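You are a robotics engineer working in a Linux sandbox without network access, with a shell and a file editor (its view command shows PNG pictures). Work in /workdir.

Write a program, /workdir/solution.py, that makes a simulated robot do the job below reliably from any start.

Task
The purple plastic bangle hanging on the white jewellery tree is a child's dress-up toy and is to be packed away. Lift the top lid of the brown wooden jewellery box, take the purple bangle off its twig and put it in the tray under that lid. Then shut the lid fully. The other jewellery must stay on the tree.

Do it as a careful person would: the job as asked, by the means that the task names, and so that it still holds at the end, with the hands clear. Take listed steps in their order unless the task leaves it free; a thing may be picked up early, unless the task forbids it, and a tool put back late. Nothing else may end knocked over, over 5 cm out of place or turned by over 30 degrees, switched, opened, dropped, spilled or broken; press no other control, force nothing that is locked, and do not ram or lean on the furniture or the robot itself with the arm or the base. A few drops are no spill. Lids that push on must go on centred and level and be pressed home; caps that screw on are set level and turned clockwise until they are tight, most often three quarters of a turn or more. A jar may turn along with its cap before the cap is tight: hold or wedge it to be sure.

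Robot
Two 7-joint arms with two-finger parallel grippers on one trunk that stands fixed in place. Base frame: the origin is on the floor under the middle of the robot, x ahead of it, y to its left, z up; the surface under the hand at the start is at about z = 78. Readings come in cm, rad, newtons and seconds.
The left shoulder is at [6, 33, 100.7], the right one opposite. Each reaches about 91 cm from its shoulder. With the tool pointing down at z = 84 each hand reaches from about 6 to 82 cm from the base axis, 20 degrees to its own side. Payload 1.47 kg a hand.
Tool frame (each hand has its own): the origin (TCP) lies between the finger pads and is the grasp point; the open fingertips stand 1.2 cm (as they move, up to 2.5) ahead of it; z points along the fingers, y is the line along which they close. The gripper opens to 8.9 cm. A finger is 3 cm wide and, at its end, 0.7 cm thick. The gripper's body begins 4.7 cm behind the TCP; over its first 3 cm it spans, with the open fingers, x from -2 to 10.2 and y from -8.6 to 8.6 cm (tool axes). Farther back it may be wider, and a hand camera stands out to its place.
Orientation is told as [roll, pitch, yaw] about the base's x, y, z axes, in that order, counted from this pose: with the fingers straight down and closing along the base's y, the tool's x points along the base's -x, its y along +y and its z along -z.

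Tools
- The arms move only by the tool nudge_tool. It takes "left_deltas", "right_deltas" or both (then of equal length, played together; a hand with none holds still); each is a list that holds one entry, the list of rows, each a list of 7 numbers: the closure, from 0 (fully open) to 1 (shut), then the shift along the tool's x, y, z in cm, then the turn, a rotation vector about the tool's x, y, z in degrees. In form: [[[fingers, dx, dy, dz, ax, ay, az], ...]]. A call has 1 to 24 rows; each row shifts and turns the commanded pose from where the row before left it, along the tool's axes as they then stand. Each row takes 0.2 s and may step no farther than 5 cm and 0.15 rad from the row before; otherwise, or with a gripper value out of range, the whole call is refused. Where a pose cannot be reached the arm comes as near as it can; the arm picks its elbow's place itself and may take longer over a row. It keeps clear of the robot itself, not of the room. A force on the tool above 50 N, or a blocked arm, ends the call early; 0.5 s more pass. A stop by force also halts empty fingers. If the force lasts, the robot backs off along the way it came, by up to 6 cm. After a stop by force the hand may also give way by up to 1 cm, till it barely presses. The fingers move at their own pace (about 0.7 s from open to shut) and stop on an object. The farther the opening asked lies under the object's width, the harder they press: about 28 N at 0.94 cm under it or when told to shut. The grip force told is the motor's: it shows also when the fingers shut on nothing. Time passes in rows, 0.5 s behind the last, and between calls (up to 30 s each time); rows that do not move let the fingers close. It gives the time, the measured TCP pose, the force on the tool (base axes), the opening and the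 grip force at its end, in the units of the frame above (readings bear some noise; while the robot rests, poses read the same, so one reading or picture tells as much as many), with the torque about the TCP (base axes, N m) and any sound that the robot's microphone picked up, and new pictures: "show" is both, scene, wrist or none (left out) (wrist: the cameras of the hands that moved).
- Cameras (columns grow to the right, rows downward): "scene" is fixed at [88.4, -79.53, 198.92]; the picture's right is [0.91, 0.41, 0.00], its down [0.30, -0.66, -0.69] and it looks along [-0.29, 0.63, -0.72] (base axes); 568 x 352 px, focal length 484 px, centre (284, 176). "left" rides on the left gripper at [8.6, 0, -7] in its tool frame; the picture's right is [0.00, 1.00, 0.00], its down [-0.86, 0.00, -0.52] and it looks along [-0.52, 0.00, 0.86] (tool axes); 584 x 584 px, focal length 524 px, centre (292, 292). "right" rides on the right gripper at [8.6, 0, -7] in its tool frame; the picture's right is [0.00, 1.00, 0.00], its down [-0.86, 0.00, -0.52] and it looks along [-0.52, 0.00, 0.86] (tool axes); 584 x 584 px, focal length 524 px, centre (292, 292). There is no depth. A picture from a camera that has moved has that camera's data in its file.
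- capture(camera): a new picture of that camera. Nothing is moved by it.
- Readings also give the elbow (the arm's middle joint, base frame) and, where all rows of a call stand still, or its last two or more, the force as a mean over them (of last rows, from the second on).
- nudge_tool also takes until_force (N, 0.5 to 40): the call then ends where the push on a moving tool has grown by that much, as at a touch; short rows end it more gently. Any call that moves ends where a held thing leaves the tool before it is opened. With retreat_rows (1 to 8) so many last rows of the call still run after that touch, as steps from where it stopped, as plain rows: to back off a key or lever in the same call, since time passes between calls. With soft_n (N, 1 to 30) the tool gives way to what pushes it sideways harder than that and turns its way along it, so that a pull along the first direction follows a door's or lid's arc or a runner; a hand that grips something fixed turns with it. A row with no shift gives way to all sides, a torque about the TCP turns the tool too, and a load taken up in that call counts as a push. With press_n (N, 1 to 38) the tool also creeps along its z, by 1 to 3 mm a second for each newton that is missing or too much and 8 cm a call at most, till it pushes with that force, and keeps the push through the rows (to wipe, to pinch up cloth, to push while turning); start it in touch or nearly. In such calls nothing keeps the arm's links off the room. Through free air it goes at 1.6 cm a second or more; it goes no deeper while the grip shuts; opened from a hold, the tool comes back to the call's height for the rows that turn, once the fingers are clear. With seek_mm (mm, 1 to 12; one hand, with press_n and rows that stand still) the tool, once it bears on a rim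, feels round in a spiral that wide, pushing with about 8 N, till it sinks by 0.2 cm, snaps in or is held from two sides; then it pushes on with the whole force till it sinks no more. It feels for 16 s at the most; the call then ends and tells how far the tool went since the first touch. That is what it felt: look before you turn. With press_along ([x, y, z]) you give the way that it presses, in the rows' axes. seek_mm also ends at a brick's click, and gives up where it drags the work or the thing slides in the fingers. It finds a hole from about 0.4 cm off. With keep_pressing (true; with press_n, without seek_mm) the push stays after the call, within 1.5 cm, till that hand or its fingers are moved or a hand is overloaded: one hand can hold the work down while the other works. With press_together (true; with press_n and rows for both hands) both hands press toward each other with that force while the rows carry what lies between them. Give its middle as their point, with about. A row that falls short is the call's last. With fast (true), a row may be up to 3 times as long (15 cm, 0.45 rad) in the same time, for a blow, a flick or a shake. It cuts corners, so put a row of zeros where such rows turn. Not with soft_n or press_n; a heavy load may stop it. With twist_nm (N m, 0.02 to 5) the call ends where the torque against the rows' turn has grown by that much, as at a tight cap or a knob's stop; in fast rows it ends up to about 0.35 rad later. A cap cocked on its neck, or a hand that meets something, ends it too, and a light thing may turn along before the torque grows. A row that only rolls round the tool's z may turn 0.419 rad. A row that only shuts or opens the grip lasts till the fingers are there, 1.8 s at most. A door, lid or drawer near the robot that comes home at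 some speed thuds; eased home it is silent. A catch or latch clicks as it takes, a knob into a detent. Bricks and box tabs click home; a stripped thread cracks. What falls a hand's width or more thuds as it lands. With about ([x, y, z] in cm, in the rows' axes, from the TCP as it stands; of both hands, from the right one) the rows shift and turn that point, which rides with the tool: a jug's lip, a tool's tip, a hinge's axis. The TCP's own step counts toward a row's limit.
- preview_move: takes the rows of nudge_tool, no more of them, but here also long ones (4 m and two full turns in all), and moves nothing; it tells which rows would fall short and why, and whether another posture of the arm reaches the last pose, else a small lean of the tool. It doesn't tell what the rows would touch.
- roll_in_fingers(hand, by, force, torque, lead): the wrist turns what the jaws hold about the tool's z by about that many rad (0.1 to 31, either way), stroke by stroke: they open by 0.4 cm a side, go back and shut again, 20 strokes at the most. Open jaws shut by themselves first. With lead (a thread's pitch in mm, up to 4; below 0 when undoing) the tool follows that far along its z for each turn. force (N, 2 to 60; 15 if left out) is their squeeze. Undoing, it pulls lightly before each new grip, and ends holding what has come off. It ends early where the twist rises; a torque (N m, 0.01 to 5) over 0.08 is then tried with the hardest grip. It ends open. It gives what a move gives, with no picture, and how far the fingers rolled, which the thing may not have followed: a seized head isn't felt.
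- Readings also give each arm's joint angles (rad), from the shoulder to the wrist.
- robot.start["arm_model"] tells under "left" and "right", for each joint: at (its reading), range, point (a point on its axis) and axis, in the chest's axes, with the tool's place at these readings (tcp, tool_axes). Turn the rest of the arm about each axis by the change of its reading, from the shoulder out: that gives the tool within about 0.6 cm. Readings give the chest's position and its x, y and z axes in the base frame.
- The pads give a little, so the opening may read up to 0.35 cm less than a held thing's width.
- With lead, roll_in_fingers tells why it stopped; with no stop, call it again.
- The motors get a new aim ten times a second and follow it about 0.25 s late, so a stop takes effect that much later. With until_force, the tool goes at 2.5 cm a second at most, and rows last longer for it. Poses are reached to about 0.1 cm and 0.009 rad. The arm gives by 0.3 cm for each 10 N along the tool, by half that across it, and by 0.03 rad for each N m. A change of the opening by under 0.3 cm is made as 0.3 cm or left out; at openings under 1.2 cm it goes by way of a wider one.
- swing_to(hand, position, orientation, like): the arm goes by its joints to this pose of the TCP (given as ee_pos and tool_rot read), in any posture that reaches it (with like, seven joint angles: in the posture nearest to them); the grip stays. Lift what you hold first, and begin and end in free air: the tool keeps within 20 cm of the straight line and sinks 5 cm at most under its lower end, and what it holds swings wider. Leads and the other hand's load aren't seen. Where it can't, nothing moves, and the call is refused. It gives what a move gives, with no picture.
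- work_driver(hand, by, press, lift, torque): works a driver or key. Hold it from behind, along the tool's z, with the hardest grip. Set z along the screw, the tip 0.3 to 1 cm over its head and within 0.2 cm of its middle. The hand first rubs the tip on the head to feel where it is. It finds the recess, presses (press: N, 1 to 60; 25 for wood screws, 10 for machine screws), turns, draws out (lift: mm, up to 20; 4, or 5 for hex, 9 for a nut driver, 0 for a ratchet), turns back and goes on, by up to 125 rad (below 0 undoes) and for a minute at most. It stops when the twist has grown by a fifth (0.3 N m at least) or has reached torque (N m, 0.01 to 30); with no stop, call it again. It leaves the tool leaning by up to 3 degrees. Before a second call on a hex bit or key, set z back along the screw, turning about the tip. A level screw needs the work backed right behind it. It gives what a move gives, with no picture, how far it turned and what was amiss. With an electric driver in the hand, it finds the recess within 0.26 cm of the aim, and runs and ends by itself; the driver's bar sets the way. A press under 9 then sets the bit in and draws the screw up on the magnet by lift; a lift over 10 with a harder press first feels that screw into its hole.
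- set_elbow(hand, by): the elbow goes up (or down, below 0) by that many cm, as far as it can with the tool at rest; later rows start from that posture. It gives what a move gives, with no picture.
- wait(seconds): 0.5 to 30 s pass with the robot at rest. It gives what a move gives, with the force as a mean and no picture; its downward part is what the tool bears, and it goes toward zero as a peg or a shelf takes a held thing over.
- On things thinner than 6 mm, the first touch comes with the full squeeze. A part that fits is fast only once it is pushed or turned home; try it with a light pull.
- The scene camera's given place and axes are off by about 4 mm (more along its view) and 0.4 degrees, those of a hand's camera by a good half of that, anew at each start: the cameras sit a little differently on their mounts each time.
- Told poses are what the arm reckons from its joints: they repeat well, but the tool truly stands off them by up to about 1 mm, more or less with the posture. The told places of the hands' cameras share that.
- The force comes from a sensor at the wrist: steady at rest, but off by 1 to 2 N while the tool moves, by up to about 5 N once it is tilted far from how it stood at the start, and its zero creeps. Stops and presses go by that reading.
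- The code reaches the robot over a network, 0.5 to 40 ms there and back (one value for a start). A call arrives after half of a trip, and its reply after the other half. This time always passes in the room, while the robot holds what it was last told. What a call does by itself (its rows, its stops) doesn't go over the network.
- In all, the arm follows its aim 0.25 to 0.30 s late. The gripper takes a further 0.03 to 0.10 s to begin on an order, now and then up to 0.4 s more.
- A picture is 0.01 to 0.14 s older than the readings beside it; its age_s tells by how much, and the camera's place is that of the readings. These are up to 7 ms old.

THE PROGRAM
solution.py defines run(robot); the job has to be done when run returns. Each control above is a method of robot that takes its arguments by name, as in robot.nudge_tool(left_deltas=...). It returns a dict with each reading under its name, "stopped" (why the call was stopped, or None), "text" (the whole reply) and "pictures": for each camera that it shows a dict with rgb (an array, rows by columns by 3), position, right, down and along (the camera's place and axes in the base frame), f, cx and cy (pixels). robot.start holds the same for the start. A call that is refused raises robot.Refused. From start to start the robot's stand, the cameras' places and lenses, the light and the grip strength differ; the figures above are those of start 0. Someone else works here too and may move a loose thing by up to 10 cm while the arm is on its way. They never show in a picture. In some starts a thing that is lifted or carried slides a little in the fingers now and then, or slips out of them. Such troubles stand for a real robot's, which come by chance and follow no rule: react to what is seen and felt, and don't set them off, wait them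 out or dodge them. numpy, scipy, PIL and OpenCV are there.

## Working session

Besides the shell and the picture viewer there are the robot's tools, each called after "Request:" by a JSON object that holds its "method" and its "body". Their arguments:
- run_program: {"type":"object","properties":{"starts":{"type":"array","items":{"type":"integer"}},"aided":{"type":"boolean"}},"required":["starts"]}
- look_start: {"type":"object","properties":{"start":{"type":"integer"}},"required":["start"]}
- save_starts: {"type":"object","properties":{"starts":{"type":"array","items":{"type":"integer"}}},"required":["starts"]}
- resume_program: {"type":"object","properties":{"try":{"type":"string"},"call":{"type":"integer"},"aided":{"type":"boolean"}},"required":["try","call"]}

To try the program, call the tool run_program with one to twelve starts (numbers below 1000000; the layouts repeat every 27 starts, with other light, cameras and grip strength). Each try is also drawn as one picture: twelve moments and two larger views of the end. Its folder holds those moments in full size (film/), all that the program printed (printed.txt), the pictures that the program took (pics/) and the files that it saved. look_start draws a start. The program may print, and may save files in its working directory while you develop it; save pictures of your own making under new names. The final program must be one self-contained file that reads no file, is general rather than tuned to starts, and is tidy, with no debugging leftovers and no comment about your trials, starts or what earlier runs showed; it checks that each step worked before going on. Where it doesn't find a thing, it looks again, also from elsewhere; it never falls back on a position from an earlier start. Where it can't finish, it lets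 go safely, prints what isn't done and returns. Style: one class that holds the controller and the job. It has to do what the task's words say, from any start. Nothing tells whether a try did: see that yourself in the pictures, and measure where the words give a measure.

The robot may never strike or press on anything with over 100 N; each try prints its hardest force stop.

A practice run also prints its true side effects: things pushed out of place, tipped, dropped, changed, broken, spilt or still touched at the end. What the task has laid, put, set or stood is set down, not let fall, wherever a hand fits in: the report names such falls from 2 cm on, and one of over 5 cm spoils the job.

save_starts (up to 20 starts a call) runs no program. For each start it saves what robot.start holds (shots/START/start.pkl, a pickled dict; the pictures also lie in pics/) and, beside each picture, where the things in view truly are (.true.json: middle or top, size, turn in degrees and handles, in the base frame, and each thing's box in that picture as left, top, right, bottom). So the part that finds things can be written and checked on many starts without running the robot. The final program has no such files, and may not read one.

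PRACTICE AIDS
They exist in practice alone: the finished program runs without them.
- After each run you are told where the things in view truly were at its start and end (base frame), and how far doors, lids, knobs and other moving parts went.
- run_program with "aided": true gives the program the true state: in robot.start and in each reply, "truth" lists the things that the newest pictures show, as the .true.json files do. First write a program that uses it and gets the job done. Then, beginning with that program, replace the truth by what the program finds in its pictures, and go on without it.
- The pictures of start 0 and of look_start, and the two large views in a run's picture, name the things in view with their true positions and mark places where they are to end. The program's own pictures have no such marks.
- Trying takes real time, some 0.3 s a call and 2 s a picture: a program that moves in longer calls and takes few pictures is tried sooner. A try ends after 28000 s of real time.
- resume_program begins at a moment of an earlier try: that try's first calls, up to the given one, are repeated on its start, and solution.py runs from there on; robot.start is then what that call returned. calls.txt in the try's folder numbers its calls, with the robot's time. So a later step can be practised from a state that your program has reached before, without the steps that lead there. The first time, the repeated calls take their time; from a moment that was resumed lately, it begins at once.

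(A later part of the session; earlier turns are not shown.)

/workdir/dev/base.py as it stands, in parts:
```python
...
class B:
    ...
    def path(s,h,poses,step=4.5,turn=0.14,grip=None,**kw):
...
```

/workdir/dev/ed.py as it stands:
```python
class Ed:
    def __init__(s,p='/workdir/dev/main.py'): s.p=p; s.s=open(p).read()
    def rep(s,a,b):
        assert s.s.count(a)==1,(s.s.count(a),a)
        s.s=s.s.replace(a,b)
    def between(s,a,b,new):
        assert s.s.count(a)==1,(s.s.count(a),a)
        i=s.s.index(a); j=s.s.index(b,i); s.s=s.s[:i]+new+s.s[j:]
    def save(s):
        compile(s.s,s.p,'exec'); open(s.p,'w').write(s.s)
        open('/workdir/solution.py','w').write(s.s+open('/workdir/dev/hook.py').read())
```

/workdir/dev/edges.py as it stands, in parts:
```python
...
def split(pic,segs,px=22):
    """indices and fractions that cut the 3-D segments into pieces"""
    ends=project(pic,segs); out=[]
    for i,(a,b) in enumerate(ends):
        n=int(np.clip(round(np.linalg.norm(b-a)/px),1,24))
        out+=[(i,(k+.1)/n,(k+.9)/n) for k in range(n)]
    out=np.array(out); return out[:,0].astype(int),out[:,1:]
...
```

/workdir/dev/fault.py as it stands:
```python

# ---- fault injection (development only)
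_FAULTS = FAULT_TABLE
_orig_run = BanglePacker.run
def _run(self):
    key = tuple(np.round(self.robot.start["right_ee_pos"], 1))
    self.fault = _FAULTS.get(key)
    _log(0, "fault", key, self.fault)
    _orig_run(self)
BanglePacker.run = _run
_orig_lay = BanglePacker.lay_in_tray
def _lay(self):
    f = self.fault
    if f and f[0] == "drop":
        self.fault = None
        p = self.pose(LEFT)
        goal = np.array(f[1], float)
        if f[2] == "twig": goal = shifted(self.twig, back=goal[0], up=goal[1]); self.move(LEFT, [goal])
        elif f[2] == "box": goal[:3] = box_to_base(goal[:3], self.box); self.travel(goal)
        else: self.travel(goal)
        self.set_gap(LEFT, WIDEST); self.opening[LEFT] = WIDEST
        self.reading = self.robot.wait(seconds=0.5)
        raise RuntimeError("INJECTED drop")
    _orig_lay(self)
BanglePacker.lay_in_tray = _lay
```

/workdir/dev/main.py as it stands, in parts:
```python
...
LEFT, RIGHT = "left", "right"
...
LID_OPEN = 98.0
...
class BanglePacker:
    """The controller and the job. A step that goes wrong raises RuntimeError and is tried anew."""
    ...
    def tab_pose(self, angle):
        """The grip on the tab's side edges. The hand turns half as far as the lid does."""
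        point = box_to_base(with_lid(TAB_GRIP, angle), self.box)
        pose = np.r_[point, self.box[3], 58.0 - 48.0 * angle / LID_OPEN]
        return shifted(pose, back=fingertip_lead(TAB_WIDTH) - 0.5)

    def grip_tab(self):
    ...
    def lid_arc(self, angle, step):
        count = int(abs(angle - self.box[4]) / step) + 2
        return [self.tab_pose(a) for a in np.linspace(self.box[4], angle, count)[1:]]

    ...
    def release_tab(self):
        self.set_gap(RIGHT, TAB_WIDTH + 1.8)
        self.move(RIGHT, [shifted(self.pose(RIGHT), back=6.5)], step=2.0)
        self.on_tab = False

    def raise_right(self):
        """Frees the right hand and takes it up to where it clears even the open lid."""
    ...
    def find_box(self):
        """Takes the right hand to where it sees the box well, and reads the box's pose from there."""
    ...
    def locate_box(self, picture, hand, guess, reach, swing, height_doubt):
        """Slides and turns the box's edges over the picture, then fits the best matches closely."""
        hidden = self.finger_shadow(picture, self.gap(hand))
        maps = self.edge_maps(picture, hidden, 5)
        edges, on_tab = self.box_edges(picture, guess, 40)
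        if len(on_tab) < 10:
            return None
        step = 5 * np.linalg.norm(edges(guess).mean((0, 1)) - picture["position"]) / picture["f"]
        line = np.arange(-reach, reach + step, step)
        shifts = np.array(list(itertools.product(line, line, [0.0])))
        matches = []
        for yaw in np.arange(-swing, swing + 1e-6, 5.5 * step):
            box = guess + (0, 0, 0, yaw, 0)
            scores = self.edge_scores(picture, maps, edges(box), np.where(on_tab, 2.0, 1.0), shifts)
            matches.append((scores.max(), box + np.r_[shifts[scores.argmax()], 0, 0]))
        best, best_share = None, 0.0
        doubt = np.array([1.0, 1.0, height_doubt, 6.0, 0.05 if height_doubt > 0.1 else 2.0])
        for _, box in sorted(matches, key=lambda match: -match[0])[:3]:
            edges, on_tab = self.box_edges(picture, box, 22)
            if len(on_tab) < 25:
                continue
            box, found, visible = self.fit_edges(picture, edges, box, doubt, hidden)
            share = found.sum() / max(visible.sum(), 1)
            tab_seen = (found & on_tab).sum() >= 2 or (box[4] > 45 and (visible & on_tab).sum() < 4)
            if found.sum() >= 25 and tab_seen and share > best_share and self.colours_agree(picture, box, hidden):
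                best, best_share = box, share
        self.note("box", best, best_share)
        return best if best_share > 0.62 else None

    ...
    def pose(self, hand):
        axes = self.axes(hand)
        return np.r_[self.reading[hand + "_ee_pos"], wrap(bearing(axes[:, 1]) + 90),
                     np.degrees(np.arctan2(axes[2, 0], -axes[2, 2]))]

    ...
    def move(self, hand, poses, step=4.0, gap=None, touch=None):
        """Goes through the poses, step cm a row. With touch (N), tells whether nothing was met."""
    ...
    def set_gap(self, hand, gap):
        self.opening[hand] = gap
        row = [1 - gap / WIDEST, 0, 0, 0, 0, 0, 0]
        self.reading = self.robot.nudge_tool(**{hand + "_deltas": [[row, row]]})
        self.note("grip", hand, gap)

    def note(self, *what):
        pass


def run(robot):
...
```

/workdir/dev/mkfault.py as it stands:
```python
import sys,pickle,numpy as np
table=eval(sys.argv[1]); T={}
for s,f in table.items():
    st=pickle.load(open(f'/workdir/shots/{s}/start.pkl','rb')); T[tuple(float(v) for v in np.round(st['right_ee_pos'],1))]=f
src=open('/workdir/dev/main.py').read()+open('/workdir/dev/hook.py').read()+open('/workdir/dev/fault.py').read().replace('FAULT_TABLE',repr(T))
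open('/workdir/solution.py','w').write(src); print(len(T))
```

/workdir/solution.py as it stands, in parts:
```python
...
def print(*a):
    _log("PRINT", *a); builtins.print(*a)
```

Request:
{"method": "run_program", "body": {"starts": [27,28,29,30,31,32,33,34,35,36,37,38], "aided": true}}

```text
start 27: the program ran to its end; ended at 112 s after 58 calls; force stops 0; side effects: none; picture: runs/012_start27/film.png
truly, at the start (base frame, cm): jewellery box lid middle [44.0, -9.0, 90.9], turned to -0.0 degrees (shut 0.0, open 98.0); purple bangle middle [82.4, 16.7, 109.0], turned -113.0 degrees; top tray of the jewellery box top [44.0, -9.0, 87.4], turned -90.0 degrees
truly, at the end (base frame, cm): jewellery box lid middle [43.6, -9.1, 90.9], turned to -0.0 degrees (shut 0.0, open 98.0); purple bangle middle [42.6, -9.0, 88.0], turned 90.0 degrees; top tray of the jewellery box top [43.6, -9.1, 87.4], turned -90.0 degrees; upper drawer of the jewellery box middle [41.6, -9.0, 84.1], slid to 0.0 (shut 0.0, open 10.0); jewellery box middle [43.6, -9.1, 84.2], turned -90.0 degrees; lower drawer of the jewellery box middle [41.6, -9.0, 79.9], slid to 0.0 (shut 0.0, open 10.0); twig offcut middle [56.5, 29.4, 78.2], turned -82.0 degrees; pencil middle [60.0, 15.0, 78.4], turned -82.0 degrees; twig offcut middle [60.9, 38.6, 78.2], turned -60.0 degrees; twig offcut middle [65.8, 32.4, 78.4], turned -140.0 degrees
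truly, parts that move: jewellery box lid turns from 0 (shut) to 98 (open) degrees: -0 at the start, -0 to 98 on the way, -0 at the end; upper drawer of the jewellery box slides from 0 (shut) to 100 (open) mm: 0 at the start, 0 to 0 on the way, 0 at the end; lower drawer of the jewellery box slides from 0 (shut) to 100 (open) mm: 0 at the start, 0 to 0 on the way, 0 at the end
Done: the bangle lies in the tray and the lid is shut.

start 28: the program ran to its end; ended at 113 s after 58 calls; force stops 0; side effects: none; picture: runs/012_start28/film.png
truly, at the start (base frame, cm): jewellery box lid middle [49.0, -14.0, 90.9], turned to -0.0 degrees (shut 0.0, open 98.0); purple bangle middle [87.4, 11.7, 109.0], turned -113.0 degrees; top tray of the jewellery box top [49.0, -14.0, 87.4], turned -90.0 degrees; upper drawer of the jewellery box middle [47.0, -14.0, 84.1], slid to 0.0 (shut 0.0, open 10.0)
truly, at the end (base frame, cm): jewellery box lid middle [48.6, -14.2, 90.9], turned to -0.0 degrees (shut 0.0, open 98.0); purple bangle middle [47.7, -14.3, 88.0], turned 90.0 degrees; top tray of the jewellery box top [48.7, -14.2, 87.4], turned -90.0 degrees; upper drawer of the jewellery box middle [46.7, -14.2, 84.1], slid to 0.0 (shut 0.0, open 10.0); jewellery box middle [48.7, -14.2, 84.2], turned -90.0 degrees; lower drawer of the jewellery box middle [46.7, -14.2, 79.9], slid to 0.0 (shut 0.0, open 10.0); twig offcut middle [61.5, 24.4, 78.2], turned -82.0 degrees; twig offcut middle [65.9, 33.6, 78.2], turned -60.0 degrees; pencil middle [65.0, 10.0, 78.4], turned -82.0 degrees; twig offcut middle [70.8, 27.4, 78.4], turned -140.0 degrees
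truly, parts that move: jewellery box lid turns from 0 (shut) to 98 (open) degrees: -0 at the start, -0 to 98 on the way, -0 at the end; upper drawer of the jewellery box slides from 0 (shut) to 100 (open) mm: 0 at the start, 0 to 0 on the way, 0 at the end; lower drawer of the jewellery box slides from 0 (shut) to 100 (open) mm: 0 at the start, 0 to 0 on the way, 0 at the end
Done: the bangle lies in the tray and the lid is shut.

start 29: the program ran to its end; ended at 112 s after 58 calls; force stops 0; side effects: none; picture: runs/012_start29/film.png
truly, at the start (base frame, cm): jewellery box lid middle [44.0, -14.0, 90.9], turned to -0.0 degrees (shut 0.0, open 98.0); purple bangle middle [82.4, 11.7, 109.0], turned -113.0 degrees; top tray of the jewellery box top [44.0, -14.0, 87.4], turned -90.0 degrees; upper drawer of the jewellery box middle [42.0, -14.0, 84.1], slid to 0.0 (shut 0.0, open 10.0); jewellery box middle [44.0, -14.0, 84.2], turned -90.0 degrees; square pendant chain middle [86.0, -3.9, 108.8]; short chain middle [81.0, -15.6, 108.2]; seed-bead necklace middle [88.0, -0.5, 111.7]; dotted bracelet middle [82.2, -16.2, 111.5], its own corners [[82.7, -14.3, 113.7], [82.9, -14.0, 112.2], [84.0, -14.7, 112.2], [83.8, -15.0, 113.7]], 32% lying open; heart pendant chain middle [80.3, -15.6, 102.5]
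truly, at the end (base frame, cm): jewellery box lid middle [44.1, -14.1, 90.9], turned to -0.0 degrees (shut 0.0, open 98.0); purple bangle middle [43.5, -14.3, 88.0], turned 91.0 degrees; top tray of the jewellery box top [44.1, -14.1, 87.4], turned -89.0 degrees; upper drawer of the jewellery box middle [42.2, -14.1, 84.1], slid to 0.0 (shut 0.0, open 10.0); jewellery box middle [44.1, -14.1, 84.2], turned -89.0 degrees; lower drawer of the jewellery box middle [42.2, -14.1, 79.9], slid to 0.0 (shut 0.0, open 10.0); twig offcut middle [56.5, 24.4, 78.2], turned -82.0 degrees; twig offcut middle [60.9, 33.6, 78.2], turned -60.0 degrees; twig offcut middle [65.8, 27.4, 78.4], turned -140.0 degrees; pencil middle [60.0, 10.0, 78.4], turned -82.0 degrees
truly, parts that move: jewellery box lid turns from 0 (shut) to 98 (open) degrees: -0 at the start, -0 to 98 on the way, -0 at the end; upper drawer of the jewellery box slides from 0 (shut) to 100 (open) mm: 0 at the start, 0 to 0 on the way, 0 at the end; lower drawer of the jewellery box slides from 0 (shut) to 100 (open) mm: 0 at the start, 0 to 0 on the way, 0 at the end
Done: the bangle lies in the tray and the lid is shut.

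start 30: the program ran to its end; ended at 112 s after 58 calls; force stops 0; side effects: none; picture: runs/012_start30/film.png
truly, at the start (base frame, cm): jewellery box lid middle [44.0, -9.0, 90.9], turned to -0.0 degrees (shut 0.0, open 98.0); purple bangle middle [82.4, 16.7, 109.0], turned -113.0 degrees; top tray of the jewellery box top [44.0, -9.0, 87.4], turned -90.0 degrees; upper drawer of the jewellery box middle [42.0, -9.0, 84.1], slid to 0.0 (shut 0.0, open 10.0); jewellery box middle [44.0, -9.0, 84.2], turned -90.0 degrees
truly, at the end (base frame, cm): jewellery box lid middle [43.6, -9.0, 90.9], turned to -0.0 degrees (shut 0.0, open 98.0); purple bangle middle [43.0, -9.0, 88.0], turned 90.0 degrees; top tray of the jewellery box top [43.7, -9.0, 87.4], turned -90.0 degrees; upper drawer of the jewellery box middle [41.7, -9.0, 84.1], slid to 0.0 (shut 0.0, open 10.0); jewellery box middle [43.7, -9.0, 84.2], turned -90.0 degrees; lower drawer of the jewellery box middle [41.7, -9.0, 79.9], slid to 0.0 (shut 0.0, open 10.0); twig offcut middle [56.5, 29.4, 78.2], turned -82.0 degrees; pencil middle [60.0, 15.0, 78.4], turned -82.0 degrees; twig offcut middle [60.9, 38.6, 78.2], turned -60.0 degrees; twig offcut middle [65.8, 32.4, 78.4], turned -140.0 degrees
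truly, parts that move: jewellery box lid turns from 0 (shut) to 98 (open) degrees: -0 at the start, -0 to 98 on the way, -0 at the end; upper drawer of the jewellery box slides from 0 (shut) to 100 (open) mm: 0 at the start, 0 to 0 on the way, 0 at the end; lower drawer of the jewellery box slides from 0 (shut) to 100 (open) mm: 0 at the start, 0 to 0 on the way, 0 at the end
Done: the bangle lies in the tray and the lid is shut.

start 31: the program ran to its end; ended at 112 s after 58 calls; force stops 0; side effects: none; picture: runs/012_start31/film.png
truly, at the start (base frame, cm): jewellery box lid middle [49.0, -14.0, 90.9], turned to -0.0 degrees (shut 0.0, open 98.0); purple bangle middle [87.4, 11.7, 109.0], turned -113.0 degrees; top tray of the jewellery box top [49.0, -14.0, 87.4], turned -90.0 degrees; upper drawer of the jewellery box middle [47.0, -14.0, 84.1], slid to 0.0 (shut 0.0, open 10.0); jewellery box middle [49.0, -14.0, 84.2], turned -90.0 degrees; lower drawer of the jewellery box middle [47.0, -14.0, 79.9], slid to 0.0 (shut 0.0, open 10.0)
truly, at the end (base frame, cm): jewellery box lid middle [48.8, -14.2, 90.9], turned to -0.0 degrees (shut 0.0, open 98.0); purple bangle middle [48.2, -14.2, 88.0], turned 90.0 degrees; top tray of the jewellery box top [48.9, -14.2, 87.4], turned -90.0 degrees; upper drawer of the jewellery box middle [46.9, -14.2, 84.1], slid to 0.0 (shut 0.0, open 10.0); jewellery box middle [48.9, -14.2, 84.2], turned -90.0 degrees; lower drawer of the jewellery box middle [46.9, -14.2, 79.9], slid to 0.0 (shut 0.0, open 10.0); twig offcut middle [61.5, 24.4, 78.2], turned -82.0 degrees; twig offcut middle [65.9, 33.6, 78.2], turned -60.0 degrees; pencil middle [65.0, 10.0, 78.4], turned -82.0 degrees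; twig offcut middle [70.8, 27.4, 78.4], turned -140.0 degrees
truly, parts that move: jewellery box lid turns from 0 (shut) to 98 (open) degrees: -0 at the start, -0 to 98 on the way, -0 at the end; upper drawer of the jewellery box slides from 0 (shut) to 100 (open) mm: 0 at the start, 0 to 0 on the way, 0 at the end; lower drawer of the jewellery box slides from 0 (shut) to 100 (open) mm: 0 at the start, 0 to 0 on the way, 0 at the end
Done: the bangle lies in the tray and the lid is shut.

start 32: the program ran to its end; ended at 116 s after 58 calls; force stops 0; side effects: none; picture: runs/012_start32/film.png
truly, at the start (base frame, cm): jewellery box lid middle [44.0, -14.0, 90.9], turned to -0.0 degrees (shut 0.0, open 98.0); purple bangle middle [82.4, 11.7, 109.0], turned -113.0 degrees; top tray of the jewellery box top [44.0, -14.0, 87.4], turned -90.0 degrees; upper drawer of the jewellery box middle [42.0, -14.0, 84.1], slid to 0.0 (shut 0.0, open 10.0); jewellery box middle [44.0, -14.0, 84.2], turned -90.0 degrees
truly, at the end (base frame, cm): jewellery box lid middle [43.7, -14.1, 90.9], turned to -0.0 degrees (shut 0.0, open 98.0); purple bangle middle [42.8, -14.1, 88.0], turned 90.0 degrees; top tray of the jewellery box top [43.7, -14.1, 87.4], turned -90.0 degrees; upper drawer of the jewellery box middle [41.7, -14.1, 84.1], slid to 0.0 (shut 0.0, open 10.0); jewellery box middle [43.7, -14.1, 84.2], turned -90.0 degrees; lower drawer of the jewellery box middle [41.7, -14.1, 79.9], slid to 0.0 (shut 0.0, open 10.0); twig offcut middle [56.5, 24.4, 78.2], turned -82.0 degrees; twig offcut middle [60.9, 33.6, 78.2], turned -60.0 degrees; twig offcut middle [65.8, 27.4, 78.4], turned -140.0 degrees; pencil middle [60.0,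 10.0, 78.4], turned -82.0 degrees
truly, parts that move: jewellery box lid turns from 0 (shut) to 98 (open) degrees: -0 at the start, -0 to 98 on the way, -0 at the end; upper drawer of the jewellery box slides from 0 (shut) to 100 (open) mm: 0 at the start, 0 to 0 on the way, 0 at the end; lower drawer of the jewellery box slides from 0 (shut) to 100 (open) mm: 0 at the start, 0 to 0 on the way, 0 at the end
Done: the bangle lies in the tray and the lid is shut.

start 33: the program ran to its end; ended at 109 s after 58 calls; force stops 0; side effects: none; picture: runs/012_start33/film.png
truly, at the start (base frame, cm): jewellery box lid middle [44.0, -9.0, 90.9], turned to -0.0 degrees (shut 0.0, open 98.0); purple bangle middle [82.4, 16.7, 109.0], turned -113.0 degrees; top tray of the jewellery box top [44.0, -9.0, 87.4], turned -90.0 degrees
truly, at the end (base frame, cm): jewellery box lid middle [43.8, -9.2, 90.9], turned to -0.0 degrees (shut 0.0, open 98.0); purple bangle middle [43.2, -9.4, 88.0], turned 90.0 degrees; top tray of the jewellery box top [43.8, -9.2, 87.4], turned -90.0 degrees; upper drawer of the jewellery box middle [41.9, -9.2, 84.1], slid to 0.0 (shut 0.0, open 10.0); jewellery box middle [43.8, -9.2, 84.2], turned -90.0 degrees; lower drawer of the jewellery box middle [41.9, -9.2, 79.9], slid to 0.0 (shut 0.0, open 10.0); twig offcut middle [56.5, 29.4, 78.2], turned -82.0 degrees; pencil middle [60.0, 15.0, 78.4], turned -82.0 degrees; twig offcut middle [60.9, 38.6, 78.2], turned -60.0 degrees; twig offcut middle [65.8, 32.4, 78.4], turned -140.0 degrees
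truly, parts that move: jewellery box lid turns from 0 (shut) to 98 (open) degrees: -0 at the start, -0 to 98 on the way, -0 at the end; upper drawer of the jewellery box slides from 0 (shut) to 100 (open) mm: 0 at the start, 0 to 0 on the way, 0 at the end; lower drawer of the jewellery box slides from 0 (shut) to 100 (open) mm: 0 at the start, 0 to 0 on the way, 0 at the end
Done: the bangle lies in the tray and the lid is shut.

start 34: the program ran to its end; ended at 113 s after 58 calls; force stops 0; side effects: none; picture: runs/012_start34/film.png
truly, at the start (base frame, cm): jewellery box lid middle [49.0, -14.0, 90.9], turned to -0.0 degrees (shut 0.0, open 98.0); purple bangle middle [87.4, 11.7, 109.0], turned -113.0 degrees; top tray of the jewellery box top [49.0, -14.0, 87.4], turned -90.0 degrees; upper drawer of the jewellery box middle [47.0, -14.0, 84.1], slid to 0.0 (shut 0.0, open 10.0)
truly, at the end (base frame, cm): jewellery box lid middle [49.0, -13.9, 90.9], turned to -0.0 degrees (shut 0.0, open 98.0); purple bangle middle [48.1, -13.8, 88.0], turned 90.0 degrees; top tray of the jewellery box top [49.0, -13.9, 87.4], turned -90.0 degrees; upper drawer of the jewellery box middle [47.1, -13.9, 84.1], slid to 0.0 (shut 0.0, open 10.0); jewellery box middle [49.0, -13.9, 84.2], turned -90.0 degrees; lower drawer of the jewellery box middle [47.1, -13.9, 79.9], slid to 0.0 (shut 0.0, open 10.0); twig offcut middle [61.5, 24.4, 78.2], turned -82.0 degrees; twig offcut middle [65.9, 33.6, 78.2], turned -60.0 degrees; pencil middle [65.0, 10.0, 78.4], turned -82.0 degrees; twig offcut middle [70.8, 27.4, 78.4], turned -140.0 degrees
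truly, parts that move: jewellery box lid turns from 0 (shut) to 98 (open) degrees: -0 at the start, -0 to 98 on the way, -0 at the end; upper drawer of the jewellery box slides from 0 (shut) to 100 (open) mm: 0 at the start, 0 to 0 on the way, 0 at the end; lower drawer of the jewellery box slides from 0 (shut) to 100 (open) mm: 0 at the start, 0 to 0 on the way, 0 at the end
Done: the bangle lies in the tray and the lid is shut.

start 35: the program ran to its end; ended at 111 s after 58 calls; force stops 0; side effects: none; picture: runs/012_start35/film.png
truly, at the start (base frame, cm): jewellery box lid middle [44.0, -14.0, 90.9], turned to -0.0 degrees (shut 0.0, open 98.0); purple bangle middle [82.4, 11.7, 109.0], turned -113.0 degrees; top tray of the jewellery box top [44.0, -14.0, 87.4], turned -90.0 degrees
truly, at the end (base frame, cm): jewellery box lid middle [43.7, -14.0, 90.9], turned to -0.0 degrees (shut 0.0, open 98.0); purple bangle middle [42.8, -13.8, 88.0], turned 90.0 degrees; top tray of the jewellery box top [43.7, -14.0, 87.4], turned -90.0 degrees; upper drawer of the jewellery box middle [41.7, -14.0, 84.1], slid to 0.0 (shut 0.0, open 10.0); jewellery box middle [43.7, -14.0, 84.2], turned -90.0 degrees; lower drawer of the jewellery box middle [41.7, -14.0, 79.9], slid to 0.0 (shut 0.0, open 10.0); twig offcut middle [56.5, 24.4, 78.2], turned -82.0 degrees; twig offcut middle [60.9, 33.6, 78.2], turned -60.0 degrees; twig offcut middle [65.8, 27.4, 78.4], turned -140.0 degrees; pencil middle [60.0, 10.0, 78.4], turned -82.0 degrees
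truly, parts that move: jewellery box lid turns from 0 (shut) to 98 (open) degrees: -0 at the start, -0 to 98 on the way, -0 at the end; upper drawer of the jewellery box slides from 0 (shut) to 100 (open) mm: 0 at the start, 0 to 0 on the way, 0 at the end; lower drawer of the jewellery box slides from 0 (shut) to 100 (open) mm: 0 at the start, 0 to 0 on the way, 0 at the end
Done: the bangle lies in the tray and the lid is shut.

start 36: the program ran to its end; ended at 115 s after 58 calls; force stops 0; side effects: none; picture: runs/012_start36/film.png
truly, at the start (base frame, cm): jewellery box lid middle [44.0, -9.0, 90.9], turned to -0.0 degrees (shut 0.0, open 98.0); purple bangle middle [82.4, 16.7, 109.0], turned -113.0 degrees; top tray of the jewellery box top [44.0, -9.0, 87.4], turned -90.0 degrees; upper drawer of the jewellery box middle [42.0, -9.0, 84.1], slid to 0.0 (shut 0.0, open 10.0); jewellery box middle [44.0, -9.0, 84.2], turned -90.0 degrees
truly, at the end (base frame, cm): jewellery box lid middle [43.7, -9.1, 90.9], turned to -0.0 degrees (shut 0.0, open 98.0); purple bangle middle [42.7, -9.1, 88.0], turned 90.0 degrees; top tray of the jewellery box top [43.7, -9.1, 87.4], turned -90.0 degrees; upper drawer of the jewellery box middle [41.7, -9.1, 84.1], slid to 0.0 (shut 0.0, open 10.0); jewellery box middle [43.7, -9.1, 84.2], turned -90.0 degrees; lower drawer of the jewellery box middle [41.7, -9.1, 79.9], slid to 0.0 (shut 0.0, open 10.0); twig offcut middle [56.5, 29.4, 78.2], turned -82.0 degrees; pencil middle [60.0, 15.0, 78.4], turned -82.0 degrees; twig offcut middle [60.9, 38.6, 78.2], turned -60.0 degrees; twig offcut middle [65.8, 32.4, 78.4], turned -140.0 degrees
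truly, parts that move: jewellery box lid turns from 0 (shut) to 98 (open) degrees: -0 at the start, -0 to 98 on the way, -0 at the end; upper drawer of the jewellery box slides from 0 (shut) to 100 (open) mm: 0 at the start, 0 to 0 on the way, 0 at the end; lower drawer of the jewellery box slides from 0 (shut) to 100 (open) mm: 0 at the start, 0 to 0 on the way, 0 at the end
Done: the bangle lies in the tray and the lid is shut.

start 37: the program ran to its end; ended at 110 s after 58 calls; force stops 0; side effects: none; picture: runs/012_start37/film.png
truly, at the start (base frame, cm): jewellery box lid middle [49.0, -14.0, 90.9], turned to -0.0 degrees (shut 0.0, open 98.0); purple bangle middle [87.4, 11.7, 109.0], turned -113.0 degrees; top tray of the jewellery box top [49.0, -14.0, 87.4], turned -90.0 degrees; upper drawer of the jewellery box middle [47.0, -14.0, 84.1], slid to 0.0 (shut 0.0, open 10.0); jewellery box middle [49.0, -14.0, 84.2], turned -90.0 degrees
truly, at the end (base frame, cm): jewellery box lid middle [48.6, -14.0, 90.9], turned to -0.0 degrees (shut 0.0, open 98.0); purple bangle middle [48.0, -14.1, 88.0], turned 90.0 degrees; top tray of the jewellery box top [48.7, -14.0, 87.4], turned -90.0 degrees; upper drawer of the jewellery box middle [46.7, -14.0, 84.1], slid to 0.0 (shut 0.0, open 10.0); jewellery box middle [48.7, -14.0, 84.2], turned -90.0 degrees; lower drawer of the jewellery box middle [46.7, -14.0, 79.9], slid to 0.0 (shut 0.0, open 10.0); twig offcut middle [61.5, 24.4, 78.2], turned -82.0 degrees; twig offcut middle [65.9, 33.6, 78.2], turned -60.0 degrees; pencil middle [65.0, 10.0, 78.4], turned -82.0 degrees; twig offcut middle [70.8, 27.4, 78.4], turned -140.0 degrees
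truly, parts that move: jewellery box lid turns from 0 (shut) to 98 (open) degrees: -0 at the start, -0 to 98 on the way, -0 at the end; upper drawer of the jewellery box slides from 0 (shut) to 100 (open) mm: 0 at the start, 0 to 0 on the way, 0 at the end; lower drawer of the jewellery box slides from 0 (shut) to 100 (open) mm: 0 at the start, 0 to 0 on the way, 0 at the end
Done: the bangle lies in the tray and the lid is shut.

start 38: the program ran to its end; ended at 113 s after 58 calls; force stops 0; side effects: none; picture: runs/012_start38/film.png
truly, at the start (base frame, cm): jewellery box lid middle [44.0, -14.0, 90.9], turned to -0.0 degrees (shut 0.0, open 98.0); purple bangle middle [82.4, 11.7, 109.0], turned -113.0 degrees; top tray of the jewellery box top [44.0, -14.0, 87.4], turned -90.0 degrees
truly, at the end (base frame, cm): jewellery box lid middle [43.8, -14.0, 90.9], turned to -0.0 degrees (shut 0.0, open 98.0); purple bangle middle [42.9, -14.1, 88.0], turned 90.0 degrees; top tray of the jewellery box top [43.8, -14.0, 87.4], turned -90.0 degrees; upper drawer of the jewellery box middle [41.9, -14.0, 84.1], slid to 0.0 (shut 0.0, open 10.0); jewellery box middle [43.8, -14.0, 84.2], turned -90.0 degrees; lower drawer of the jewellery box middle [41.9, -14.0, 79.9], slid to 0.0 (shut 0.0, open 10.0); twig offcut middle [56.5, 24.4, 78.2], turned -82.0 degrees; twig offcut middle [60.9, 33.6, 78.2], turned -60.0 degrees; twig offcut middle [65.8, 27.4, 78.4], turned -140.0 degrees; pencil middle [60.0, 10.0, 78.4], turned -82.0 degrees
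truly, parts that move: jewellery box lid turns from 0 (shut) to 98 (open) degrees: -0 at the start, -0 to 98 on the way, -0 at the end; upper drawer of the jewellery box slides from 0 (shut) to 100 (open) mm: 0 at the start, 0 to 0 on the way, 0 at the end; lower drawer of the jewellery box slides from 0 (shut) to 100 (open) mm: 0 at the start, 0 to 0 on the way, 0 at the end
Done: the bangle lies in the tray and the lid is shut.
```

```bash
cd /workdir && cat > dev/stats.py <<'E'
import sys,glob,re,numpy as np
def nums(s): return [float(x) for x in re.findall(r'-?\d+\.?\d*(?:e-?\d+)?',s)]
for d in sorted(glob.glob('/workdir/runs/'+sys.argv[1])):
    L=open(d+'/log.txt').read().split('\n')
    last=lambda k:[round(nums(l)[-1],2) for l in L if f' {k} ' in l and 'PRINT' not in l]
    held=[nums(l.split(' B ')[1])[-3:] for l in L if ' B [' in l and ' left ' in l and re.search(r'gap 7\.[0-3]',l)]
    held=np.array(held) if held else np.zeros((1,3))
    F=[np.linalg.norm(nums(l.split(' F ')[1])[:3]) for l in L if ' F [' in l and ' right ' in l]
    print(d.split('/')[-1],'mount',last('mount'),'box',min(last('box')),len(last('box')),'col',min(last('colours')),'ring',last('ring'),'held',held[0],held[-1],'F%.0f'%max(F),'thud'*sum('thud' in l for l in L), 'shut %.2f'%nums([l for l in L if ' box ' in l][-1])[5])
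E
python3 dev/stats.py '012_*'
cat > dev/final.py <<'E'
import re
s=open('/workdir/dev/main.py').read()
s=s.replace('''
    def note(self, *what):
        pass
''','')
s=''.join(l for l in s.splitlines(True) if 'self.note(' not in l)
assert 'note' not in s
compile(s,'solution.py','exec'); open('/workdir/solution.py','w').write(s); print(len(s.splitlines()),'lines, widest',max(map(len,s.splitlines())))
E
```

```text
012_start27 mount [0.88, 0.86] box 0.86 9 col 0.89 ring [0.97, 1.0, 0.97, 0.88, 1.0] held [-0.1   0.08  0.96] [-0.01 -0.04  0.96] F5  shut 0.21
012_start28 mount [0.88, 0.94] box 0.8 9 col 0.93 ring [0.85, 1.0, 0.97, 0.81, 0.99] held [-0.11 -0.08  1.05] [-0.03  0.06  0.7 ] F5  shut 0.27
012_start29 mount [0.87, 0.62, 1.0] box 0.72 9 col 0.91 ring [0.87, 1.0, 0.99, 0.91, 1.0] held [ 0.08 -0.01  1.02] [-0.05  0.    1.05] F5  shut 0.20
012_start30 mount [0.91, 0.81] box 0.84 9 col 0.91 ring [0.99, 1.0, 0.99, 0.87, 1.0] held [0.03 0.01 1.11] [0.01 0.   0.29] F8  shut 0.21
012_start31 mount [0.94, 0.91] box 0.87 9 col 0.95 ring [0.81, 1.0, 0.98, 0.87, 1.0] held [ 0.08 -0.13  1.04] [0.07 0.03 1.04] F4  shut 0.29
012_start32 mount [0.91, 0.88] box 0.86 9 col 0.95 ring [0.86, 1.0, 0.99, 0.78, 1.0] held [-0.04  0.    1.11] [-0.08  0.02  0.83] F6  shut 0.24
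012_start33 mount [0.84, 0.91] box 0.78 9 col 0.92 ring [0.88, 1.0, 0.99, 0.72, 1.0] held [ 0.   -0.03  1.  ] [-0.01 -0.05  0.24] F4  shut 0.18
012_start34 mount [0.94, 0.84] box 0.83 9 col 0.92 ring [0.83, 1.0, 0.99, 0.77, 1.0] held [-0.15  0.05  0.96] [ 0.11 -0.1   1.03] F9  shut 0.19
012_start35 mount [0.88, 0.81] box 0.89 9 col 0.95 ring [0.8, 1.0, 0.98, 0.92, 0.99] held [-0.04 -0.12  0.85] [-0.08  0.01  0.9 ] F4  shut 0.21
012_start36 mount [0.88, 0.88] box 0.83 9 col 0.94 ring [0.97, 1.0, 0.98, 0.81, 1.0] held [-0.04 -0.01  1.03] [-0.17 -0.03  0.11] F4  shut 0.24
012_start37 mount [0.94, 0.81] box 0.82 9 col 0.9 ring [0.8, 1.0, 0.99, 0.8, 1.0] held [ 0.05 -0.06  1.03] [-0.01  0.02 -0.11] F3  shut 0.16
012_start38 mount [0.81, 0.88] box 0.86 9 col 0.96 ring [0.87, 1.0, 0.99, 0.86, 1.0] held [-0.02 -0.    0.98] [0.06 0.01 0.98] F4  shut 0.24
```

```bash
cd /workdir && python3 - <<'E'
import sys; sys.path.insert(0,'/workdir/dev')
from ed import Ed
e=Ed()
e.rep('''LID_OPEN = 98.0
''','''LID_OPEN = 98.0
TILT_SHUT, TILT_OPEN = 58.0, 10.0  # of the hand on the tab: it turns half as far as the lid does
''')
e.rep('''        """The grip on the tab's side edges. The hand turns half as far as the lid does."""
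''','''        """The grip on the tab's side edges, with the lid at that angle."""
''')
e.rep('58.0 - 48.0 * angle / LID_OPEN]','TILT_SHUT + (TILT_OPEN - TILT_SHUT) * angle / LID_OPEN]')
e.rep('''            if not self.move(RIGHT, self.lid_arc(stage, 3.0), touch=18.0):
                raise''','''            if not self.move(RIGHT, self.lid_arc(stage, 3.0), touch=18.0):
                self.box[4] = np.interp(self.pose(RIGHT)[4], (TILT_OPEN, TILT_SHUT), (LID_OPEN, 0.0))
                raise''')
e.rep('''        angle = self.box[4]
        for lid, far, turned in ((angle, 2.0, 4.0), (angle, reach, swing),
                                 (0.0 if angle > 45 else LID_OPEN, reach, swing)):
''','''        ends = sorted((0.0, LID_OPEN), key=lambda end: abs(end - self.box[4]))
        for lid, far, turned in [(self.box[4], 2.0, 4.0)] + [(end, reach, swing) for end in ends]:
''')
e.save()
E
cat >> dev/fault.py <<'E'
_orig_open = BanglePacker.open_lid
def _open(self):
    f = self.fault
    if f and f[0] == "drag":
        self.fault = None
        self.find_box(); self.grip_tab(); old = self.box.copy()
        self.box = old + np.array([f[1], f[2], 0, f[3], 0])
        self.move(RIGHT, [self.tab_pose(0.0)], step=0.5); self.release_tab(); self.raise_right()
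        self.box = old
    _orig_open(self)
BanglePacker.open_lid = _open
_orig_check = BanglePacker.check_tab
def _check(self):
    f = self.fault
    if f and f[0] == "tab":
        self.n = getattr(self, "n", 0) + 1
        if self.n in f[1]: self.set_gap(RIGHT, 5.0)
    _orig_check(self)
BanglePacker.check_tab = _check
_orig_see = BanglePacker.locate_bangle
def _see(self, p):
    f = self.fault; r = _orig_see(self, p)
    if f and f[0] == "blind":
        self.n = getattr(self, "n", 0) + 1
        if self.n <= 10: return None
    return r
BanglePacker.locate_bangle = _see
_orig_search = BanglePacker.search_box
def _search(self, p, h):
    f = self.fault; r = _orig_search(self, p, h)
    if f and f[0] == "blind":
        self.m = getattr(self, "m", 0) + 1
        if self.m <= 6: return None
    return r
BanglePacker.search_box = _search
_lay2 = BanglePacker.lay_in_tray
def _lay3(self):
    f = self.fault
    if f and f[0] == "giveup": raise RuntimeError("INJECTED")
    if f and f[0] == "stale": self.box = self.box + np.array([f[1], f[2], 0, 0, 0]); self.fault = None
    _lay2(self)
BanglePacker.lay_in_tray = _lay3
E
python3 dev/mkfault.py "{1:('drag',7,-7,0),3:('drag',0,10,10),6:('drag',-6,0,0),2:('drag',0,-10,-10),4:('tab',(2,8)),5:('blind',),7:('giveup',),8:('stale',7,7)}"
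```

```text
8
```

Request:
{"method": "run_program", "body": {"starts": [1,3,6,2,4,5,7,8], "aided": true}}

```text
start 1: the program ran to its end; ended at 135 s after 70 calls; force stops 0; side effects: jewellery box was pushed out of place; picture: runs/013_start1/film.png
truly, at the start (base frame, cm): jewellery box lid middle [49.0, -14.0, 90.9], turned to -0.0 degrees (shut 0.0, open 98.0); purple bangle middle [87.4, 11.7, 109.0], turned -113.0 degrees; top tray of the jewellery box top [49.0, -14.0, 87.4], turned -90.0 degrees
truly, at the end (base frame, cm): jewellery box lid middle [55.6, -19.9, 90.9], turned to -0.0 degrees (shut 0.0, open 98.0); purple bangle middle [54.8, -15.9, 88.0], turned 92.0 degrees; top tray of the jewellery box top [55.6, -19.9, 87.4], turned -88.0 degrees; upper drawer of the jewellery box middle [53.6, -20.0, 84.1], slid to 0.0 (shut 0.0, open 10.0); jewellery box middle [55.6, -19.9, 84.2], turned -88.0 degrees; lower drawer of the jewellery box middle [53.6, -20.0, 79.9], slid to 0.0 (shut 0.0, open 10.0); twig offcut middle [61.5, 24.4, 78.2], turned -82.0 degrees; twig offcut middle [65.9, 33.6, 78.2], turned -60.0 degrees; pencil middle [65.0, 10.0, 78.4], turned -82.0 degrees; twig offcut middle [70.8, 27.4, 78.4], turned -140.0 degrees
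truly, parts that move: jewellery box lid turns from 0 (shut) to 98 (open) degrees: -0 at the start, -0 to 98 on the way, -0 at the end; upper drawer of the jewellery box slides from 0 (shut) to 100 (open) mm: 0 at the start, 0 to 0 on the way, 0 at the end; lower drawer of the jewellery box slides from 0 (shut) to 100 (open) mm: 0 at the start, 0 to 0 on the way, 0 at the end
Trying to put the bangle in the tray: the left hand does not reach [ 55. -16.  98.]
Done: the bangle lies in the tray and the lid is shut.

start 3: the program ran to its end; ended at 137 s after 76 calls; force stops 0; side effects: jewellery box was pushed out of place; picture: runs/013_start3/film.png
truly, at the start (base frame, cm): jewellery box lid middle [44.0, -9.0, 90.9], turned to -0.0 degrees (shut 0.0, open 98.0); purple bangle middle [82.4, 16.7, 109.0], turned -113.0 degrees; top tray of the jewellery box top [44.0, -9.0, 87.4], turned -90.0 degrees; upper drawer of the jewellery box middle [42.0, -9.0, 84.1], slid to 0.0 (shut 0.0, open 10.0); jewellery box middle [44.0, -9.0, 84.2], turned -90.0 degrees
truly, at the end (base frame, cm): jewellery box lid middle [44.1, -0.7, 90.9], turned to -0.0 degrees (shut 0.0, open 98.0); purple bangle middle [43.2, -0.7, 88.0], turned 92.0 degrees; top tray of the jewellery box top [44.2, -0.7, 87.4], turned -88.0 degrees; upper drawer of the jewellery box middle [42.2, -0.7, 84.1], slid to 0.0 (shut 0.0, open 10.0); jewellery box middle [44.2, -0.7, 84.2], turned -88.0 degrees; lower drawer of the jewellery box middle [42.2, -0.7, 79.9], slid to 0.0 (shut 0.0, open 10.0); twig offcut middle [56.5, 29.4, 78.2], turned -82.0 degrees; pencil middle [60.0, 15.0, 78.4], turned -82.0 degrees; twig offcut middle [60.9, 38.6, 78.2], turned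 -60.0 degrees; twig offcut middle [65.8, 32.4, 78.4], turned -140.0 degrees
truly, parts that move: jewellery box lid turns from 0 (shut) to 98 (open) degrees: -0 at the start, -0 to 98 on the way, -0 at the end; upper drawer of the jewellery box slides from 0 (shut) to 100 (open) mm: 0 at the start, 0 to 0 on the way, 0 at the end; lower drawer of the jewellery box slides from 0 (shut) to 100 (open) mm: 0 at the start, 0 to 0 on the way, 0 at the end
Trying to open the lid: the tab is not where it was seen
Done: the bangle lies in the tray and the lid is shut.

start 6: the program ran to its end; ended at 129 s after 71 calls; force stops 0; side effects: jewellery box was pushed out of place; picture: runs/013_start6/film.png
truly, at the start (base frame, cm): jewellery box lid middle [44.0, -9.0, 90.9], turned to -0.0 degrees (shut 0.0, open 98.0); purple bangle middle [82.4, 16.7, 109.0], turned -113.0 degrees; top tray of the jewellery box top [44.0, -9.0, 87.4], turned -90.0 degrees
truly, at the end (base frame, cm): jewellery box lid middle [37.9, -9.3, 90.9], turned to -0.0 degrees (shut 0.0, open 98.0); purple bangle middle [37.0, -9.3, 88.0], turned 89.0 degrees; top tray of the jewellery box top [38.0, -9.3, 87.4], turned -91.0 degrees; upper drawer of the jewellery box middle [36.0, -9.3, 84.1], slid to 0.0 (shut 0.0, open 10.0); jewellery box middle [38.0, -9.3, 84.2], turned -91.0 degrees; lower drawer of the jewellery box middle [36.0, -9.3, 79.9], slid to 0.0 (shut 0.0, open 10.0); twig offcut middle [56.5, 29.4, 78.2], turned -82.0 degrees; pencil middle [60.0, 15.0, 78.4], turned -82.0 degrees; twig offcut middle [65.8, 32.4, 78.4], turned -140.0 degrees
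truly, parts that move: jewellery box lid turns from 0 (shut) to 98 (open) degrees: -0 at the start, -0 to 98 on the way, -0 at the end; upper drawer of the jewellery box slides from 0 (shut) to 100 (open) mm: 0 at the start, 0 to 0 on the way, 0 at the end; lower drawer of the jewellery box slides from 0 (shut) to 100 (open) mm: 0 at the start, 0 to 0 on the way, 0 at the end
Done: the bangle lies in the tray and the lid is shut.

start 2: the program ran to its end; ended at 58 s after 45 calls; force stops 0; side effects: jewellery box was pushed out of place; picture: runs/013_start2/film.png
truly, at the start (base frame, cm): jewellery box lid middle [44.0, -14.0, 90.9], turned to -0.0 degrees (shut 0.0, open 98.0); purple bangle middle [82.4, 11.7, 109.0], turned -113.0 degrees; top tray of the jewellery box top [44.0, -14.0, 87.4], turned -90.0 degrees; upper drawer of the jewellery box middle [42.0, -14.0, 84.1], slid to 0.0 (shut 0.0, open 10.0); jewellery box middle [44.0, -14.0, 84.2], turned -90.0 degrees
truly, at the end (base frame, cm): jewellery box lid middle [44.2, -21.7, 90.9], turned to -0.0 degrees (shut 0.0, open 98.0); purple bangle middle [82.4, 11.7, 109.0], turned -113.0 degrees; top tray of the jewellery box top [44.2, -21.7, 87.4], turned -94.0 degrees; upper drawer of the jewellery box middle [42.3, -21.6, 84.1], slid to 0.0 (shut 0.0, open 10.0); jewellery box middle [44.2, -21.7, 84.2], turned -94.0 degrees; lower drawer of the jewellery box middle [42.3, -21.6, 79.9], slid to 0.0 (shut 0.0, open 10.0); twig offcut middle [56.5, 24.4, 78.2], turned -82.0 degrees; twig offcut middle [60.9, 33.6, 78.2], turned -60.0 degrees; twig offcut middle [65.8, 27.4, 78.4], turned -140.0 degrees; pencil middle [60.0, 10.0, 78.4], turned -82.0 degrees
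truly, parts that move: jewellery box lid turns from 0 (shut) to 98 (open) degrees: -0 at the start, -0 to 0.4 on the way, -0 at the end; upper drawer of the jewellery box slides from 0 (shut) to 100 (open) mm: 0 at the start, 0 to 0 on the way, 0 at the end; lower drawer of the jewellery box slides from 0 (shut) to 100 (open) mm: 0 at the start, 0 to 0 on the way, 0 at the end
Trying to open the lid: the right hand does not reach [ 32. -21.  93.]
Trying to open the lid: the right hand does not reach [ 32. -21.  93.]
Trying to open the lid: the right hand does not reach [ 32. -21.  93.]
Trying to open the lid: the right hand does not reach [ 32. -21.  93.]
Trying to open the lid: the right hand does not reach [ 32. -21.  93.]
Not done: open the lid; put the bangle in the tray; shut the lid.

start 4: the program ran to its end; ended at 119 s after 69 calls; force stops 0; side effects: none; picture: runs/013_start4/film.png
truly, at the start (base frame, cm): jewellery box lid middle [49.0, -14.0, 90.9], turned to -0.0 degrees (shut 0.0, open 98.0); purple bangle middle [87.4, 11.7, 109.0], turned -113.0 degrees; top tray of the jewellery box top [49.0, -14.0, 87.4], turned -90.0 degrees; upper drawer of the jewellery box middle [47.0, -14.0, 84.1], slid to 0.0 (shut 0.0, open 10.0)
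truly, at the end (base frame, cm): jewellery box lid middle [49.0, -14.1, 90.9], turned to -0.0 degrees (shut 0.0, open 98.0); purple bangle middle [48.2, -14.1, 88.0], turned 89.0 degrees; top tray of the jewellery box top [49.0, -14.1, 87.4], turned -90.0 degrees; upper drawer of the jewellery box middle [47.0, -14.1, 84.1], slid to 0.0 (shut 0.0, open 10.0); jewellery box middle [49.0, -14.1, 84.2], turned -90.0 degrees; twig offcut middle [61.5, 24.4, 78.2], turned -82.0 degrees; twig offcut middle [65.9, 33.6, 78.2], turned -60.0 degrees; pencil middle [65.0, 10.0, 78.4], turned -82.0 degrees; twig offcut middle [70.8, 27.4, 78.4], turned -140.0 degrees
truly, parts that move: jewellery box lid turns from 0 (shut) to 98 (open) degrees: -0 at the start, -0 to 98 on the way, -0 at the end; upper drawer of the jewellery box slides from 0 (shut) to 100 (open) mm: 0 at the start, 0 to 0 on the way, 0 at the end; lower drawer of the jewellery box slides from 0 (shut) to 100 (open) mm: 0 at the start, 0 to 0 on the way, 0 at the end
Trying to open the lid: the tab is not in the fingers
Trying to shut the lid: the tab is not in the fingers
Done: the bangle lies in the tray and the lid is shut.

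start 5: the program ran to its end; ended at 151 s after 91 calls; force stops 0; side effects: none; picture: runs/013_start5/film.png
truly, at the start (base frame, cm): jewellery box lid middle [44.0, -14.0, 90.9], turned to -0.0 degrees (shut 0.0, open 98.0); purple bangle middle [82.4, 11.7, 109.0], turned -113.0 degrees; top tray of the jewellery box top [44.0, -14.0, 87.4], turned -90.0 degrees; upper drawer of the jewellery box middle [42.0, -14.0, 84.1], slid to 0.0 (shut 0.0, open 10.0); jewellery box middle [44.0, -14.0, 84.2], turned -90.0 degrees
truly, at the end (base frame, cm): jewellery box lid middle [43.6, -14.0, 90.9], turned to -0.0 degrees (shut 0.0, open 98.0); purple bangle middle [42.8, -14.2, 88.0], turned 90.0 degrees; top tray of the jewellery box top [43.6, -14.0, 87.4], turned -90.0 degrees; upper drawer of the jewellery box middle [41.7, -14.0, 84.1], slid to 0.0 (shut 0.0, open 10.0); jewellery box middle [43.6, -14.0, 84.2], turned -90.0 degrees; lower drawer of the jewellery box middle [41.7, -14.0, 79.9], slid to 0.0 (shut 0.0, open 10.0); twig offcut middle [56.5, 24.4, 78.2], turned -82.0 degrees; twig offcut middle [60.9, 33.6, 78.2], turned -60.0 degrees; twig offcut middle [65.8, 27.4, 78.4], turned -140.0 degrees; pencil middle [60.0, 10.0, 78.4], turned -82.0 degrees
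truly, parts that move: jewellery box lid turns from 0 (shut) to 98 (open) degrees: -0 at the start, -0 to 98 on the way, -0 at the end; upper drawer of the jewellery box slides from 0 (shut) to 100 (open) mm: 0 at the start, 0 to 0 on the way, 0 at the end; lower drawer of the jewellery box slides from 0 (shut) to 100 (open) mm: 0 at the start, 0 to 0 on the way, 0 at the end
Trying to open the lid: the jewellery box is not to be seen
Trying to put the bangle in the tray: the purple bangle is not to be seen
Done: the bangle lies in the tray and the lid is shut.

start 7: the program ran to its end; ended at 79 s after 39 calls; force stops 0; side effects: none; picture: runs/013_start7/film.png
truly, at the start (base frame, cm): jewellery box lid middle [49.0, -14.0, 90.9], turned to -0.0 degrees (shut 0.0, open 98.0); purple bangle middle [87.4, 11.7, 109.0], turned -113.0 degrees; top tray of the jewellery box top [49.0, -14.0, 87.4], turned -90.0 degrees
truly, at the end (base frame, cm): jewellery box lid middle [58.2, -14.0, 98.0], turned to 98.0 degrees (shut 0.0, open 98.0); purple bangle middle [41.8, 26.7, 78.6], turned 120.0 degrees; top tray of the jewellery box top [49.0, -14.0, 87.4], turned -90.0 degrees; twig offcut middle [61.5, 24.4, 78.2], turned -82.0 degrees; twig offcut middle [65.9, 33.6, 78.2], turned -60.0 degrees; upper drawer of the jewellery box middle [47.1, -14.0, 84.1], slid to 0.0 (shut 0.0, open 10.0); jewellery box middle [49.0, -14.0, 84.2], turned -90.0 degrees; pencil middle [65.0, 10.0, 78.4], turned -82.0 degrees
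truly, parts that move: jewellery box lid turns from 0 (shut) to 98 (open) degrees: -0 at the start, -0 to 98 on the way, 98 at the end; upper drawer of the jewellery box slides from 0 (shut) to 100 (open) mm: 0 at the start, 0 to 0 on the way, 0 at the end; lower drawer of the jewellery box slides from 0 (shut) to 100 (open) mm: 0 at the start, 0 to 0 on the way, 0 at the end
Trying to put the bangle in the tray: INJECTED
Trying to put the bangle in the tray: INJECTED
Trying to put the bangle in the tray: INJECTED
Trying to put the bangle in the tray: INJECTED
Trying to put the bangle in the tray: INJECTED
Not done: put the bangle in the tray; shut the lid.

start 8: the program ran to its end; ended at 123 s after 63 calls; force stops 0; side effects: none; picture: runs/013_start8/film.png
truly, at the start (base frame, cm): jewellery box lid middle [44.0, -14.0, 90.9], turned to -0.0 degrees (shut 0.0, open 98.0); purple bangle middle [82.4, 11.7, 109.0], turned -113.0 degrees; top tray of the jewellery box top [44.0, -14.0, 87.4], turned -90.0 degrees; upper drawer of the jewellery box middle [42.0, -14.0, 84.1], slid to 0.0 (shut 0.0, open 10.0); jewellery box middle [44.0, -14.0, 84.2], turned -90.0 degrees
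truly, at the end (base frame, cm): jewellery box lid middle [43.7, -14.3, 90.9], turned to -0.0 degrees (shut 0.0, open 98.0); purple bangle middle [42.8, -14.4, 88.0], turned 90.0 degrees; top tray of the jewellery box top [43.8, -14.3, 87.4], turned -90.0 degrees; upper drawer of the jewellery box middle [41.8, -14.3, 84.1], slid to 0.0 (shut 0.0, open 10.0); jewellery box middle [43.8, -14.3, 84.2], turned -90.0 degrees; lower drawer of the jewellery box middle [41.8, -14.3, 79.9], slid to 0.0 (shut 0.0, open 10.0); twig offcut middle [56.5, 24.4, 78.2], turned -82.0 degrees; twig offcut middle [60.9, 33.6, 78.2], turned -60.0 degrees; twig offcut middle [65.8, 27.4, 78.4], turned -140.0 degrees; pencil middle [60.0, 10.0, 78.4], turned -82.0 degrees
truly, parts that move: jewellery box lid turns from 0 (shut) to 98 (open) degrees: -0 at the start, -0 to 98 on the way, -0 at the end; upper drawer of the jewellery box slides from 0 (shut) to 100 (open) mm: 0 at the start, 0 to 0 on the way, 0 at the end; lower drawer of the jewellery box slides from 0 (shut) to 100 (open) mm: 0 at the start, 0 to 0 on the way, 0 at the end
Done: the bangle lies in the tray and the lid is shut.
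```

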